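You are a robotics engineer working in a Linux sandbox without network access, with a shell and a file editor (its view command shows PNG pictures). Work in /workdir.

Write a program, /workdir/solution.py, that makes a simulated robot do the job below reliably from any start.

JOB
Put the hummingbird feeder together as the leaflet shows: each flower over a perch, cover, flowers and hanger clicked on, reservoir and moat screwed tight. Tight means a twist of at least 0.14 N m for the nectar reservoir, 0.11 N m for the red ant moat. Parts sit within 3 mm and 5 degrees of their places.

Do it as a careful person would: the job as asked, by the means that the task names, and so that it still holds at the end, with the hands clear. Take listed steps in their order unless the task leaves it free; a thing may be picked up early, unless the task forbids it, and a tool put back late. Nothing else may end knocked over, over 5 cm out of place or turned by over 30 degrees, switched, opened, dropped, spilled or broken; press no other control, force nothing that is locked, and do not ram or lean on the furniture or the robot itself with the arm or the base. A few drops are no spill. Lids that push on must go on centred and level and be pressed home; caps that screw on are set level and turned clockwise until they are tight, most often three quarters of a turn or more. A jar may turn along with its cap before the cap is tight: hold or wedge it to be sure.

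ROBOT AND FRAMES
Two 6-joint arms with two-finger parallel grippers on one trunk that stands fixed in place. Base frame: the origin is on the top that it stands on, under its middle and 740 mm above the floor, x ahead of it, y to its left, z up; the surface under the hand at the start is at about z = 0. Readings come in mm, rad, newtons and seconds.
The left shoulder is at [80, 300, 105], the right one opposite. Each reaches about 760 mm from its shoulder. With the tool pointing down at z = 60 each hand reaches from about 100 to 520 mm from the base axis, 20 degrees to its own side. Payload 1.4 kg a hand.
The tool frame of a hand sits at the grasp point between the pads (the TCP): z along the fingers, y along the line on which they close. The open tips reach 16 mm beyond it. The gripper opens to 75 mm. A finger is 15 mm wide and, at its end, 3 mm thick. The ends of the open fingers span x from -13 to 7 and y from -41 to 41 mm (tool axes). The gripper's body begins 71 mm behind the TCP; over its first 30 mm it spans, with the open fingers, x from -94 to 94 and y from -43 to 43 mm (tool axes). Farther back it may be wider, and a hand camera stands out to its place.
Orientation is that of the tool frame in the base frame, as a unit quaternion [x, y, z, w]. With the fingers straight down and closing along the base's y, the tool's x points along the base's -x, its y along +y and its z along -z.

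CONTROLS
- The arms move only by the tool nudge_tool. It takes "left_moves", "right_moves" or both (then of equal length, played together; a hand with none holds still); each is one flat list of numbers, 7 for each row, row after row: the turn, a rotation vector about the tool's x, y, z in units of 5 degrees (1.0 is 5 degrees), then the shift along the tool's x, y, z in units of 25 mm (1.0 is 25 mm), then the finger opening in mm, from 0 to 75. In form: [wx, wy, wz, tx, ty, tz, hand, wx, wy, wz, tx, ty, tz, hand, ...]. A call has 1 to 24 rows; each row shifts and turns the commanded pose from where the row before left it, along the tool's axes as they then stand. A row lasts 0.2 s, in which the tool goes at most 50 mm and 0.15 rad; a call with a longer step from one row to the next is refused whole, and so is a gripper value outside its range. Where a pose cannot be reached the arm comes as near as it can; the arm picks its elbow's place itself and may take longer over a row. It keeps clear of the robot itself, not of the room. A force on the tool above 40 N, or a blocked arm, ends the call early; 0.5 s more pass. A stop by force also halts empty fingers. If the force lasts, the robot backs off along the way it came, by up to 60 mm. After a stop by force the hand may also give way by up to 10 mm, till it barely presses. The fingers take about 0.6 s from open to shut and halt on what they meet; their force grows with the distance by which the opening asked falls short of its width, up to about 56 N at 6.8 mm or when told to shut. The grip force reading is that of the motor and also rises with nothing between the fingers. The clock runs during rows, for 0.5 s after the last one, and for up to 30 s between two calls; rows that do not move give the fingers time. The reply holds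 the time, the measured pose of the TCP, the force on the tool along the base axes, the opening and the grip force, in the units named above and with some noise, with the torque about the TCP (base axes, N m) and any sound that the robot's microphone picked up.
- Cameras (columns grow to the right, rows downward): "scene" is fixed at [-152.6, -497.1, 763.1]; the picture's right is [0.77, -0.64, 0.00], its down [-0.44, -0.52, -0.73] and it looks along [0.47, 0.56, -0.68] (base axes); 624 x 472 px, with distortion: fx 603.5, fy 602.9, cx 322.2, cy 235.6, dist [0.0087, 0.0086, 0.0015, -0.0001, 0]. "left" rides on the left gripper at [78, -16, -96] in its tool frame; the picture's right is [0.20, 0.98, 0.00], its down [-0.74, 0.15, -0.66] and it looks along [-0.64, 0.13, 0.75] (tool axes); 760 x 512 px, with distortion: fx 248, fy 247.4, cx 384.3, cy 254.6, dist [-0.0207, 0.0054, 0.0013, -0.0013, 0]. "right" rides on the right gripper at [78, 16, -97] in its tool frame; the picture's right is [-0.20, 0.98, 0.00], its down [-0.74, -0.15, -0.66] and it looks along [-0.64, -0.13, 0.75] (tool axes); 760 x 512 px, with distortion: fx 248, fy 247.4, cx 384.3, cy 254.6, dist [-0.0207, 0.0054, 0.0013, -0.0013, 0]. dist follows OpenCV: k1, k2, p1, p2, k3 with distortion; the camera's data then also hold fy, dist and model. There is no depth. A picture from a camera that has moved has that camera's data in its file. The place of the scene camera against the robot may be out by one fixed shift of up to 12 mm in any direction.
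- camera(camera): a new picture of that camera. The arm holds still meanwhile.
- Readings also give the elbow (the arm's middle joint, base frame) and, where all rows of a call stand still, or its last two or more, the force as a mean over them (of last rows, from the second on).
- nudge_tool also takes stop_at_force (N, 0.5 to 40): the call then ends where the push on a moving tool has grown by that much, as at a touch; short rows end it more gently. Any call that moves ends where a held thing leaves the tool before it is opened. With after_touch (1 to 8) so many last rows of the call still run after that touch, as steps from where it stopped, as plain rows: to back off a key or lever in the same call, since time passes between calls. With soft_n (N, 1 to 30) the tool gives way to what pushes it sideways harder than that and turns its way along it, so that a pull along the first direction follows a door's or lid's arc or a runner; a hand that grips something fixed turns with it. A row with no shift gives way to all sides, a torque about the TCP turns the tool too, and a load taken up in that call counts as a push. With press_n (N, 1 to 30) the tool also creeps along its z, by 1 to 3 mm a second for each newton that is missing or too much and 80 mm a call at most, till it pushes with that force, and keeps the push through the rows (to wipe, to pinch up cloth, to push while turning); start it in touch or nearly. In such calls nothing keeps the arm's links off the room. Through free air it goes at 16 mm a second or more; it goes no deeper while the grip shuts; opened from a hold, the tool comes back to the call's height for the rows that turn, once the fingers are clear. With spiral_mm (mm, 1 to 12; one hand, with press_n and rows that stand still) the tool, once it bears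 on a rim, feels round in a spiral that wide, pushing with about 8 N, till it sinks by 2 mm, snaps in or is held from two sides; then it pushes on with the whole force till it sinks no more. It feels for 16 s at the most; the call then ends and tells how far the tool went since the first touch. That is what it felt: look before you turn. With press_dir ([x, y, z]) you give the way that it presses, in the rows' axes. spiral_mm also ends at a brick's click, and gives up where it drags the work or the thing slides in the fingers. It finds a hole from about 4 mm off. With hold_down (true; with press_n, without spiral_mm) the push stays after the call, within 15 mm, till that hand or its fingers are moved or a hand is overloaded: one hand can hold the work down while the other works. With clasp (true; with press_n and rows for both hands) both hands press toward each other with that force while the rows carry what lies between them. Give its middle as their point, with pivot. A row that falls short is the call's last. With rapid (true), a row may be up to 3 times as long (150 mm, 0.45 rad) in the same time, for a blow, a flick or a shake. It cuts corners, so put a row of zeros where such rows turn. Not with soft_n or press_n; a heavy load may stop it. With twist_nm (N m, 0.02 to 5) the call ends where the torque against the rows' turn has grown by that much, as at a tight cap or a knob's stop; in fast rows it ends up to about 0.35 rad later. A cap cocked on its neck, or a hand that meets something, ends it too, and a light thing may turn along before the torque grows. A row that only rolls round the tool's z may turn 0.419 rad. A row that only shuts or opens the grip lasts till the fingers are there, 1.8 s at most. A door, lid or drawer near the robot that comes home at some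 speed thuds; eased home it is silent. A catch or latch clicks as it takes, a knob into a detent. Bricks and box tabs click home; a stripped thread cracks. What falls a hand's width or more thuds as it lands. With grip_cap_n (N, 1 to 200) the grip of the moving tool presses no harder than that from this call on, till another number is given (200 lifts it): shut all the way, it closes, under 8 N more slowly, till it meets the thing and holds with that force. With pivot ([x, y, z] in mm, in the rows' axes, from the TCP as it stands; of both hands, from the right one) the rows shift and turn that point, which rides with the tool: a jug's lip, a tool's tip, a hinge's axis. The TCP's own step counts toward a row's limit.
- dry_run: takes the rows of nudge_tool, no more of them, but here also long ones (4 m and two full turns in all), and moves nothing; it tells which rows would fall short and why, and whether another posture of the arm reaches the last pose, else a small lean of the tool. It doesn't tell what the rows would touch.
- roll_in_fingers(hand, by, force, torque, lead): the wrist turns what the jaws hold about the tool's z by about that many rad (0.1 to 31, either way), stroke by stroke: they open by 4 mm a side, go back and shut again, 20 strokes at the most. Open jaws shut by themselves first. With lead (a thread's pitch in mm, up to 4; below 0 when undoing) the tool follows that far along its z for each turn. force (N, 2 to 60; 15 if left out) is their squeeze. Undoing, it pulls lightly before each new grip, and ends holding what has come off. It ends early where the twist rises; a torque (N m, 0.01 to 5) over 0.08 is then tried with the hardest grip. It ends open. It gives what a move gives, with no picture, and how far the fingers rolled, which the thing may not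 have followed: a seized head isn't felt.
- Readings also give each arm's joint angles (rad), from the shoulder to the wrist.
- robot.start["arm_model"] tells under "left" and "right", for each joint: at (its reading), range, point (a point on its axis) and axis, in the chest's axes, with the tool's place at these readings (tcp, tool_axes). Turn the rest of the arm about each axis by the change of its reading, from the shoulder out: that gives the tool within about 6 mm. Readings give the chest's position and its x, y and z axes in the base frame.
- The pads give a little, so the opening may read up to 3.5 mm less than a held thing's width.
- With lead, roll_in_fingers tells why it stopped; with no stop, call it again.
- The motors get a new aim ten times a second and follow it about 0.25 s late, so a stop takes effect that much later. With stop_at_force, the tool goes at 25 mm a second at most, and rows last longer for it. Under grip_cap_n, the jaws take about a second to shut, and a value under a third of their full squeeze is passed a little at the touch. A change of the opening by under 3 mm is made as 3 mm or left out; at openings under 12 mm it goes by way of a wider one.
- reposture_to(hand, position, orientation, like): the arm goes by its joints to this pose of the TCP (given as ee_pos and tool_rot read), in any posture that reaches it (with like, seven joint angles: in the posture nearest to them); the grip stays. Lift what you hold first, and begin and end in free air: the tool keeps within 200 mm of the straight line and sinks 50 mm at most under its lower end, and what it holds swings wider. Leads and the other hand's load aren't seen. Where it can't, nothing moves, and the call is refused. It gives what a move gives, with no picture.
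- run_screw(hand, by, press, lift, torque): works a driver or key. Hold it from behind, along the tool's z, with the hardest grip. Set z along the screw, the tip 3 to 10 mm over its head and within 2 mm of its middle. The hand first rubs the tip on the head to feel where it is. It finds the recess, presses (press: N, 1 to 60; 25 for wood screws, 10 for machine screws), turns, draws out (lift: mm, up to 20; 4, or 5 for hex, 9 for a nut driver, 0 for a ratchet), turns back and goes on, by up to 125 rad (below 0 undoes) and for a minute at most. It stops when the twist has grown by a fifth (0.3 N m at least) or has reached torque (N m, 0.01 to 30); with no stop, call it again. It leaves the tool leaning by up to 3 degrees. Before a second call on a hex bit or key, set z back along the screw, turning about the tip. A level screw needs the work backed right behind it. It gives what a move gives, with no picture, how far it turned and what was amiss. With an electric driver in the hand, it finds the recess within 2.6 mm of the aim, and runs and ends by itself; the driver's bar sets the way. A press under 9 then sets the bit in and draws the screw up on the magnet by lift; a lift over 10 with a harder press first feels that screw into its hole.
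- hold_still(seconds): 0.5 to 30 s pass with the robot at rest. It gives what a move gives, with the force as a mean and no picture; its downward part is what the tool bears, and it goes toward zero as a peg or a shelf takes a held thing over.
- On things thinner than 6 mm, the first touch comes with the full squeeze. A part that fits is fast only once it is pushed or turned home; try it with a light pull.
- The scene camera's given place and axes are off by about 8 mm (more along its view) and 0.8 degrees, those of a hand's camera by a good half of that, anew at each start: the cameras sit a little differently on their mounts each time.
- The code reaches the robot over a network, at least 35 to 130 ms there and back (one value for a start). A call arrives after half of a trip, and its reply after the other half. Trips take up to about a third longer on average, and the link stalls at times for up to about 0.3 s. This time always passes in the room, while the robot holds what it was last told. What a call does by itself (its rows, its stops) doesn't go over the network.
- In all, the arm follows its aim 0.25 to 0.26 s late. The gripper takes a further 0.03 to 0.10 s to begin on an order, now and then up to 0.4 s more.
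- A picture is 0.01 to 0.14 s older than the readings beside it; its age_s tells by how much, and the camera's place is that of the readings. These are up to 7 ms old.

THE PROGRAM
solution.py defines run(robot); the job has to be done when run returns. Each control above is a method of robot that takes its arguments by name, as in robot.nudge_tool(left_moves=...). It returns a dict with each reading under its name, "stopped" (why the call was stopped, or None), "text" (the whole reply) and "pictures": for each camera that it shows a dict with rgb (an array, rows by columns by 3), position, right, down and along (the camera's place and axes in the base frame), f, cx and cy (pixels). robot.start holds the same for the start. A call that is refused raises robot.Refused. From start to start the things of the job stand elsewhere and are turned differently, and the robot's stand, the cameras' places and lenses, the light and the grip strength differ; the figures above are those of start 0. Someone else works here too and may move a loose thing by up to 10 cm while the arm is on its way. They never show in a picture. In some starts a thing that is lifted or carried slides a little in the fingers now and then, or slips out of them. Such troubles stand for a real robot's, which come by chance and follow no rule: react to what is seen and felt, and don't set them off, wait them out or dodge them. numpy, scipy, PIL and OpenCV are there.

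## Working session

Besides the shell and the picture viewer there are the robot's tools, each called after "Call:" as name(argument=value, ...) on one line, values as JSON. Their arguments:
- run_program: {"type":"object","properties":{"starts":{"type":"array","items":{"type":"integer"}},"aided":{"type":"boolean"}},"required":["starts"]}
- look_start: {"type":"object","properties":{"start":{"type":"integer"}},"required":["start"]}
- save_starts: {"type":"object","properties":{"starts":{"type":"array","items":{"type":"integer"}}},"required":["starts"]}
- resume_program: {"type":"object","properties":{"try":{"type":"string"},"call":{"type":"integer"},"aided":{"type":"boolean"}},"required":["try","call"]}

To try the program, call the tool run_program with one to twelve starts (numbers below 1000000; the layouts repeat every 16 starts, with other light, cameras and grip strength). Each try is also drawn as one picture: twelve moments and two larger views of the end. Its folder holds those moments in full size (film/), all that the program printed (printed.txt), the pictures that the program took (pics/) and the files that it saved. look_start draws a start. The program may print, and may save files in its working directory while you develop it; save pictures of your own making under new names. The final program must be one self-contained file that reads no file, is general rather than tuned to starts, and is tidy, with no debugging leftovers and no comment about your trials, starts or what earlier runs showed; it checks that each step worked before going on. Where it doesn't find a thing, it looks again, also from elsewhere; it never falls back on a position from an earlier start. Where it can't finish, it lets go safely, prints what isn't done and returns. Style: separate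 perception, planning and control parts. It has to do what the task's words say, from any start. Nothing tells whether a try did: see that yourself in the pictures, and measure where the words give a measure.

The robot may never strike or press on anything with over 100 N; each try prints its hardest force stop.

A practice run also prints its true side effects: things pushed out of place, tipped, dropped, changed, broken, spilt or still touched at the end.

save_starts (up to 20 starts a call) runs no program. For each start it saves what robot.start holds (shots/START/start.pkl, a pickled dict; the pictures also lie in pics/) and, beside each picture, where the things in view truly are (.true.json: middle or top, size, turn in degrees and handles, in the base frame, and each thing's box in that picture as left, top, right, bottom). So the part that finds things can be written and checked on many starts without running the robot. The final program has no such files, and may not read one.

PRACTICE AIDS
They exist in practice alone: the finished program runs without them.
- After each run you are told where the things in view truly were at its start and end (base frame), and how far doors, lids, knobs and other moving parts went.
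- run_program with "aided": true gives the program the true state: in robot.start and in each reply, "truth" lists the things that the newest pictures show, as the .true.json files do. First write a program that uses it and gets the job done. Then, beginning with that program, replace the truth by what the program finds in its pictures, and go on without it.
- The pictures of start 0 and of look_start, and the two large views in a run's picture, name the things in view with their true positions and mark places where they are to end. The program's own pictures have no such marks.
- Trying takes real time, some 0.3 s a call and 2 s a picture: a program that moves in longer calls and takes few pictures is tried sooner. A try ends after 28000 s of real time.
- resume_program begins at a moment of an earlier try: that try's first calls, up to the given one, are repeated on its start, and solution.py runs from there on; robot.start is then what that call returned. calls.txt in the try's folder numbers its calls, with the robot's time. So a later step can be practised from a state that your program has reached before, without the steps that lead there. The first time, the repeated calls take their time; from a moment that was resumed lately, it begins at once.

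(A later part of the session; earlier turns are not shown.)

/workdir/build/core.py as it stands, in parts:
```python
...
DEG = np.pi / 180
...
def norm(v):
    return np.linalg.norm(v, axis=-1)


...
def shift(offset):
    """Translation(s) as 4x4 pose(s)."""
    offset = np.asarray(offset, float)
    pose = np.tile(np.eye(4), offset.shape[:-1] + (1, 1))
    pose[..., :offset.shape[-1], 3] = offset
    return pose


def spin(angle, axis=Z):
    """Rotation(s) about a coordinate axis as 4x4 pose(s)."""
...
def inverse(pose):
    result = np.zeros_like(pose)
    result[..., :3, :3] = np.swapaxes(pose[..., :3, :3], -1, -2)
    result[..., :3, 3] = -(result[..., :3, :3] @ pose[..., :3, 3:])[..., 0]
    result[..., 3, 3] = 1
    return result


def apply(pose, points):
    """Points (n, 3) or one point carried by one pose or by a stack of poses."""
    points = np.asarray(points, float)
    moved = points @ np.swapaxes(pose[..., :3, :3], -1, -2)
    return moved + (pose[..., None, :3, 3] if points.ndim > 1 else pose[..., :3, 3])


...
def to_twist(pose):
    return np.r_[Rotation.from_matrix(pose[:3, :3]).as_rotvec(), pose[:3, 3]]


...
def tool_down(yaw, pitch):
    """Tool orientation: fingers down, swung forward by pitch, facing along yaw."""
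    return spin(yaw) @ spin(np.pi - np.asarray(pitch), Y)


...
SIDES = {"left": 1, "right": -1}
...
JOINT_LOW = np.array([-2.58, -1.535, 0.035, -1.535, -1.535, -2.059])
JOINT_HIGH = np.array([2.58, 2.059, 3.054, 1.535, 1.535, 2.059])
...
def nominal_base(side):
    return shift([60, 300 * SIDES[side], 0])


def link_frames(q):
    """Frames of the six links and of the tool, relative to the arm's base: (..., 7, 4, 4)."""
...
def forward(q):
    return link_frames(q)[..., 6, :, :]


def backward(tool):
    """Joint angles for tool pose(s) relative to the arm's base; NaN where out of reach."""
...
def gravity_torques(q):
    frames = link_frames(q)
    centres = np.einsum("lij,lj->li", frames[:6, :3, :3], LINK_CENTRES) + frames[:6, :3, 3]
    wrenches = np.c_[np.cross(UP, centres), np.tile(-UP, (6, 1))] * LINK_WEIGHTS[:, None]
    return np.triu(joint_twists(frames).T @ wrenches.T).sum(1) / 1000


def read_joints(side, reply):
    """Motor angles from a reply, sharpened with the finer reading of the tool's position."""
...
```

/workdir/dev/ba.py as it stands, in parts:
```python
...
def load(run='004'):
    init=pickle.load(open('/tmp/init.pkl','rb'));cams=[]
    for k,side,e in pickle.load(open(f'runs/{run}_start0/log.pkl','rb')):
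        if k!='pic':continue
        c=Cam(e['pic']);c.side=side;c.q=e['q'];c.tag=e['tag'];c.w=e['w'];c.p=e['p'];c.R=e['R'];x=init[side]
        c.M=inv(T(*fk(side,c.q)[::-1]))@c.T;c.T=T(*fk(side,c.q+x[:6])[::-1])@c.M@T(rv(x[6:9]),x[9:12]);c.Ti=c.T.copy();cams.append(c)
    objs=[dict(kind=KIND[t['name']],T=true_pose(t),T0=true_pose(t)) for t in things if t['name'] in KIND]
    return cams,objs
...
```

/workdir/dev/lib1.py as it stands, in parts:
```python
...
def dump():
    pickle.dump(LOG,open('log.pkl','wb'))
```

View /tmp/s.png

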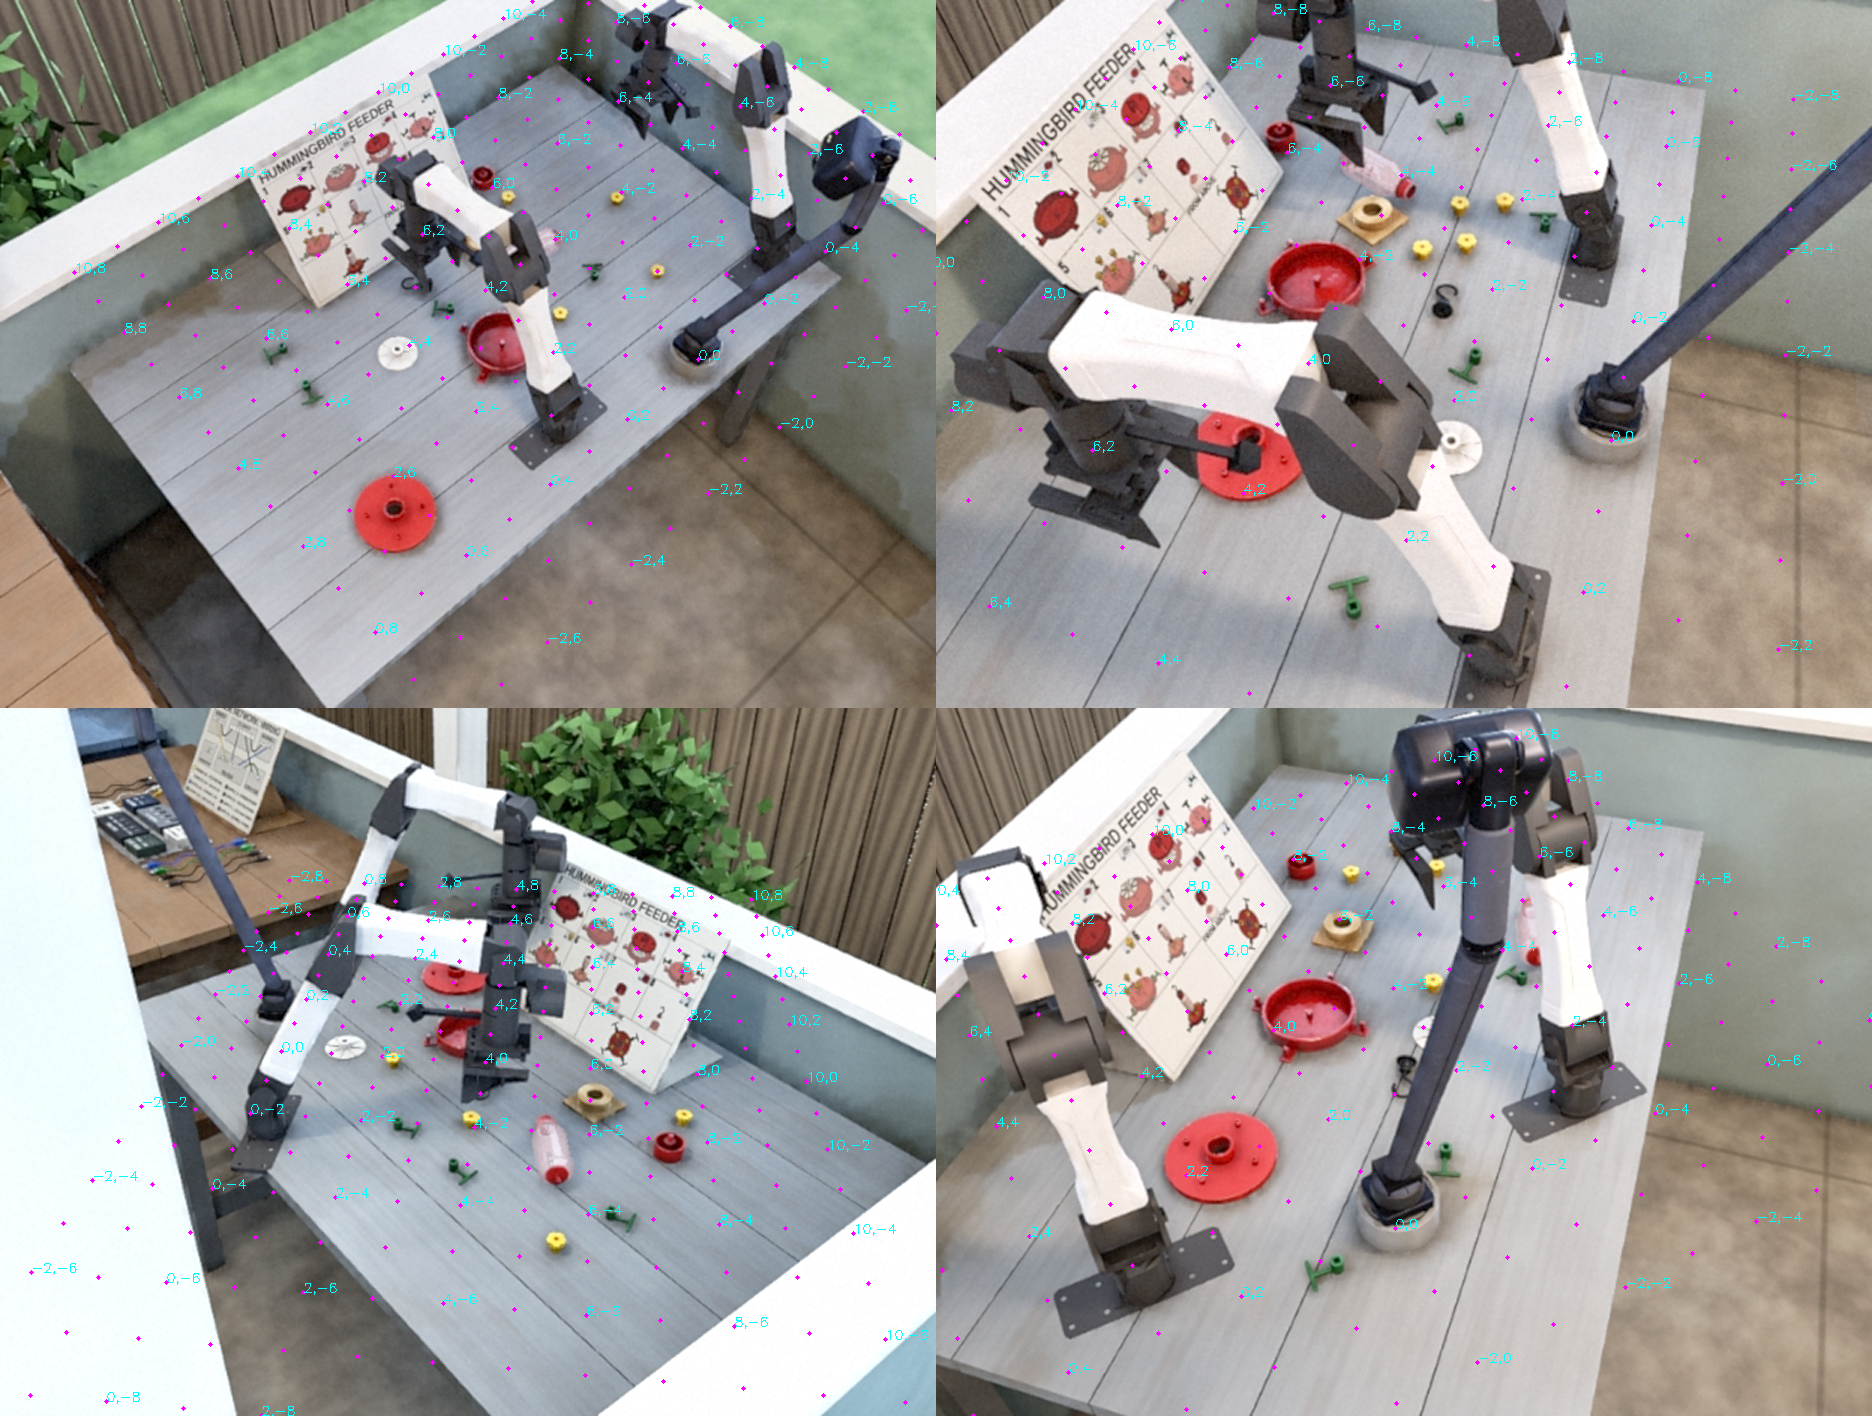

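```bash
cd /workdir; python3 - <<'E'
import sys;sys.path[:0]=['/workdir/build','/workdir/dev']
from core import *
import pickle,glob,lib1
np.set_printoptions(suppress=True,precision=2,linewidth=160)
def camT(p):
    C=shift(p['position']);U,_,V=np.linalg.svd(np.array([p['right'],p['down'],p['along']]).T);C[:3,:3]=U@V;return C
d0=pickle.load(open(f'shots/0/start.pkl','rb'))
M={};off={}
for s in SIDES:
    Xt=nominal_base(s)@forward(read_joints(s,d0));C=camT(d0['pictures'][s]);M[s]=inverse(Xt)@C;M[s][:3,3]=[78.2,-16.4*SIDES[s],-96.4];off[s]=C[:3,3]-(Xt@M[s])[:3,3]
print(off)
rows={s:[] for s in SIDES};prev={};cur={}
for k,s,e in pickle.load(open('runs/004_start0/log.pkl','rb')):
    if k=='move':
        prev[s]=cur.get(s);cur[s]=lib1.ik(s,e['cp'],e['cR']);qr=read_joints(s,e['d'])
    elif prev.get(s) is not None:
        q=backward(inverse(nominal_base(s))@shift(-off[s])@camT(e['pic'])@inverse(M[s]))
        rows[s].append((cur[s]-prev[s],q-cur[s],gravity_torques(q),qr-q))
for s in SIDES:
    A=np.array(rows[s]);print(s,len(A),'creep',np.abs(A[:,3]).mean(0)/DEG)
    for j in range(6):
        k=abs(A[:,0,j])>.03;F=np.c_[np.sign(A[k,0,j]),np.ones(k.sum()),A[k,2,j]-A[k,2,j].mean(),np.sign(A[k,0,j])*(abs(A[k,2,j])-abs(A[k,2,j]).mean())];y=A[k,1,j]/DEG
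        x=np.linalg.lstsq(F,y,rcond=None)[0];print(' ',j,k.sum(),x,'g',A[k,2,j].mean().round(2),A[k,2,j].std().round(2),'res',(y-F@x).std().round(3),'raw',y.std().round(3))
E
```

```text
{'left': array([ 1.  , -0.48,  0.25]), 'right': array([-0.66,  0.43,  0.72])}
left 18 creep [0.05 0.06 0.1  0.51 0.13 0.1 ]
  0 1 [-0.1 -0.1  0.   0. ] g 0.0 0.0 res 0.0 raw 0.0
  1 4 [-0.12 -0.12 -0.01 -0.01] g 6.81 2.5 res 0.13 raw 0.141
  2 12 [ 0.23 -0.01 -0.34 -0.37] g 4.98 0.23 res 0.527 raw 0.565
  3 12 [ 2.17  3.12 13.91 13.76] g 0.25 0.27 res 0.321 raw 0.657
  4 1 [-0.41 -0.41  0.    0.  ] g 0.01 0.0 res 0.0 raw 0.0
  5 1 [-0.58 -0.58  0.    0.  ] g 0.0 0.0 res 0.0 raw 0.0
right 39 creep [0.05 0.08 0.09 0.43 0.13 0.06]
  0 2 [0.11 0.11 0.   0.  ] g 0.0 0.0 res 0.059 raw 0.059
  1 10 [-0.15 -0.15  0.01  0.01] g 6.5 2.2 res 0.212 raw 0.214
  2 27 [  2.84  -3.04 -14.81  14.63] g 5.02 0.25 res 0.389 raw 0.455
  3 26 [-0.74  0.5  -0.56 -1.45] g 0.29 0.27 res 0.333 raw 0.439
  4 1 [-0.52 -0.52  0.    0.  ] g 0.01 0.0 res 0.0 raw 0.0
  5 1 [-0.59 -0.59  0.    0.  ] g 0.0 0.0 res 0.0 raw 0.0
```

```bash
cd /workdir; ls runs/037_start0 runs/037_start0/pics | head -30; head -5 runs/037_start0/calls.txt | cut -c1-200; tail -12 runs/037_start0/printed.txt | cut -c1-250; df -h /workdir /tmp | cat; du -sh runs
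```

```text
runs/037_start0:
calls.pkl
calls.txt
film
film.png
pics
pics.pkl
printed.txt
solution.py

runs/037_start0/pics:
671_left.json
671_left.png
674_left.json
674_left.png
683_left.json
683_left.png
686_left.json
686_left.png
1 1.6 s nudge_tool
2 4.4 s nudge_tool
3 5.4 s nudge_tool
4 6.4 s nudge_tool
5 7.4 s nudge_tool
   push 10 p [221.2  77.5 219.8] rot [ 1.8 -0.  -0.2] F [-0.38, -0.71, 6.51] M [ 0.08 -0.04  0.02]
   push 15 p [221.8  79.3 218.7] rot [ 0.7 -1.1 -0.3] F [-0.58, -2.23, 16.18] M [ 0.16 -0.01 -0.01]
   push 20 p [224.2  79.9 216. ] rot [ 0.5 -1.  -0.5] F [-0.72, -3.39, 18.62] M [ 0.05 -0.03  0.05]
   push 23 p [225.7  81.1 212.4] rot [ 0.6 -0.8 -0.5] F [-0.07, -3.79, 20.68] M [-0.01  0.03  0.06]
   push 26 p [226.6  80.9 210.7] rot [ 0.1 -1.1 -0.5] F [-1.18, -4.24, 27.01] M [-0.03  0.05  0.06]
   push 29 p [228.5  80.7 209.3] rot [ 0.2 -1.1 -0.5] F [-2.32, -3.55, 30.34] M [-0.13 -0.02  0.05]
   push 32 p [229.2  81.  208.6] rot [-0.1 -1.2 -0.7] F [-3.07, -5.0, 36.56] M [-0.08  0.08  0.06]
     T down feeder cover [222.0, 68.0, 37.0] yaw 96.0 tilt 3 [18.0, 55.0]
     T down hanger [223.0, 78.0, 232.0] yaw 154.0 tilt 3 [199.0, 264.0]
   [610] {'stopped': 'stopped in row 5 (left hand): the held thing left the tool'}
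     T lift feeder basin [222.0, 64.0, 13.0] yaw -178.0 tilt 0 [0.0, 26.0]
     T lift feeder cover [219.0, 68.0, 37.0] yaw 93.0 tilt 3 [17.0, 57.0]
Filesystem      Size  Used Avail Use% Mounted on
/dev/vda        252G  2.2G   79G   3% /
/dev/vda        252G  2.2G   79G   3% /
682M	runs
```

```bash
cd /workdir; cat > dev/tape.py <<'E'
import pickle,time
class Recorder:
    """wraps the robot and appends every call to tape.pkl"""
    def __init__(s,robot,hide_truth=True):
        s._r=robot;s.Refused=robot.Refused;s.n=0;s._f=open('tape.pkl','wb');s.truth=None;s.start=robot.start;s._put('start',{},robot.start);s.note=None
    def _put(s,name,kw,d):
        pickle.dump((name,kw,dict(d),getattr(s,'note',None)),s._f);s._f.flush()
        if d.get('truth') is not None: s.truth=d['truth']
    def __getattr__(s,name):
        def call(**kw):
            d=getattr(s._r,name)(**kw);s.n+=1;s._put(name,kw,d);return d
        return call
def read(path):
    out=[]
    with open(path,'rb') as f:
        while True:
            try: out.append(pickle.load(f))
            except (EOFError,pickle.UnpicklingError): return out
E
cat > solution.py <<'E'
import sys;sys.path[:0]=['/workdir/build','/workdir/dev']
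from core import *
from tape import Recorder
import time
POSES=[(12,230,200,20,-45),(0,270,250,38,0),(48,250,220,28,12),(58,190,160,5,35),(25,190,165,8,-85),(0,250,200,15,0)]
def survey_q(side,pan,r,z,pitch,yaw):
    s=-SIDES[side];return backward(spin(s*pan*DEG)@shift([r,0,z])@tool_down(s*yaw*DEG,pitch*DEG))
def run(robot):
    t0=time.time();print('begin',t0)
    r=Recorder(robot);rng=np.random.default_rng(1)
    for side in SIDES:
        aim=read_joints(side,robot.start)
        def go(q1,tag,tail=2,lead=.15):
            nonlocal aim
            n=3
            while True:
                t=np.linspace(0,1,n+1);s=t*t*(3-2*t);qs=aim+s[:,None]*(q1-aim)
                qs[1:-1,3:]+=lead/.2*np.gradient(qs,axis=0)[1:-1,3:];qs=np.clip(qs,JOINT_LOW+.01,JOINT_HIGH-.01)
                P=forward(qs);tw=np.array([to_twist(a) for a in inverse(P[:-1])@P[1:]])
                if norm(tw[:,:3]).max()<.147 and norm(tw[:,3:]).max()<45: break
                n+=1
            rows=np.c_[np.vstack([tw,np.zeros((tail,6))])/([5*DEG]*3+[25]*3),np.full(n+tail,75)]
            r.note=(tag,side,aim.copy(),q1.copy())
            for i in range(0,len(rows),24):
                d=r.nudge_tool(**{side+'_moves':rows[i:i+24].ravel().tolist()})
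                if d['stopped']: print('STOP',side,tag,d['stopped'])
            aim=q1
        for k,p in enumerate(POSES):
            go(survey_q(side,*p),'big');r.camera(camera=side)
            if k in(1,3): r.camera(camera='scene')
        q0=aim.copy()
        for k in range(6): go(q0+rng.normal(size=6)*([.01,.01,.01,.02,.02,.02])*(1 if k%2 else .4),'small',tail=1)
    print('end',time.time(),time.time()-t0)
if __name__=='__main__':
    np.set_printoptions(suppress=True,precision=2)
    for p in POSES:
        q=survey_q('right',*p);F=nominal_base('right')@link_frames(q);print(q,((q>JOINT_LOW+.05)&(q<JOINT_HIGH-.05)).all(),F[2,:3,3],F[6,:3,3],apply(F[6],[[-94,0,-60],[78,16,-97]]).ravel())
E
python3 solution.py
```

```text
[ 0.26 -0.22  1.7   1.42  0.26  0.8 ] True [  23.94 -309.57  362.7 ] [ 284.97 -252.18  200.  ] [ 341.84 -289.11  288.53  204.39 -180.77  264.47]
[ 0.   -0.34  1.69  1.13 -0.    0.  ] True [  -8.86 -300.    353.6 ] [ 330. -300.  250.] [ 367.13 -300.    355.15  208.82 -284.    278.42]
[ 0.8  -0.29  1.71  1.24 -0.12 -0.22] True [  21.2  -339.89  357.93] [ 227.28 -114.21  220.  ] [ 254.7   -66.73  317.11  156.22 -205.29  269.03]
[ 1.09 -0.23  1.88  1.42 -0.04 -0.53] True [  41.65 -335.24  362.15] [ 160.68 -138.87  160.  ] [ 156.06  -50.58  227.96  149.22 -225.75  249.83]
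[ 0.33 -0.29  1.9   1.51  0.14  1.38] False [   7.06 -318.17  357.83] [ 232.2 -219.7  165. ] [ 274.57 -293.09  237.5   200.68 -133.12  250.2 ]
[ 0.   -0.11  1.62  1.38 -0.    0.  ] True [  49.86 -300.    367.27] [ 310. -300.  200.] [ 385.27 -300.    282.28  209.55 -284.    273.51]
```

```bash
cd /workdir; sed -i 's/(25,190,165,8,-85)/(25,190,150,12,-80)/' solution.py; python3 solution.py | tail -2
```

```text
[ 0.39 -0.31  1.97  1.44  0.2   1.35] True [   3.75 -323.31  356.3 ] [ 232.2 -219.7  150. ] [ 277.78 -284.8   228.23  189.98 -131.51  228.66]
[ 0.   -0.11  1.62  1.38 -0.    0.  ] True [  49.86 -300.    367.27] [ 310. -300.  200.] [ 385.27 -300.    282.28  209.55 -284.    273.51]
```

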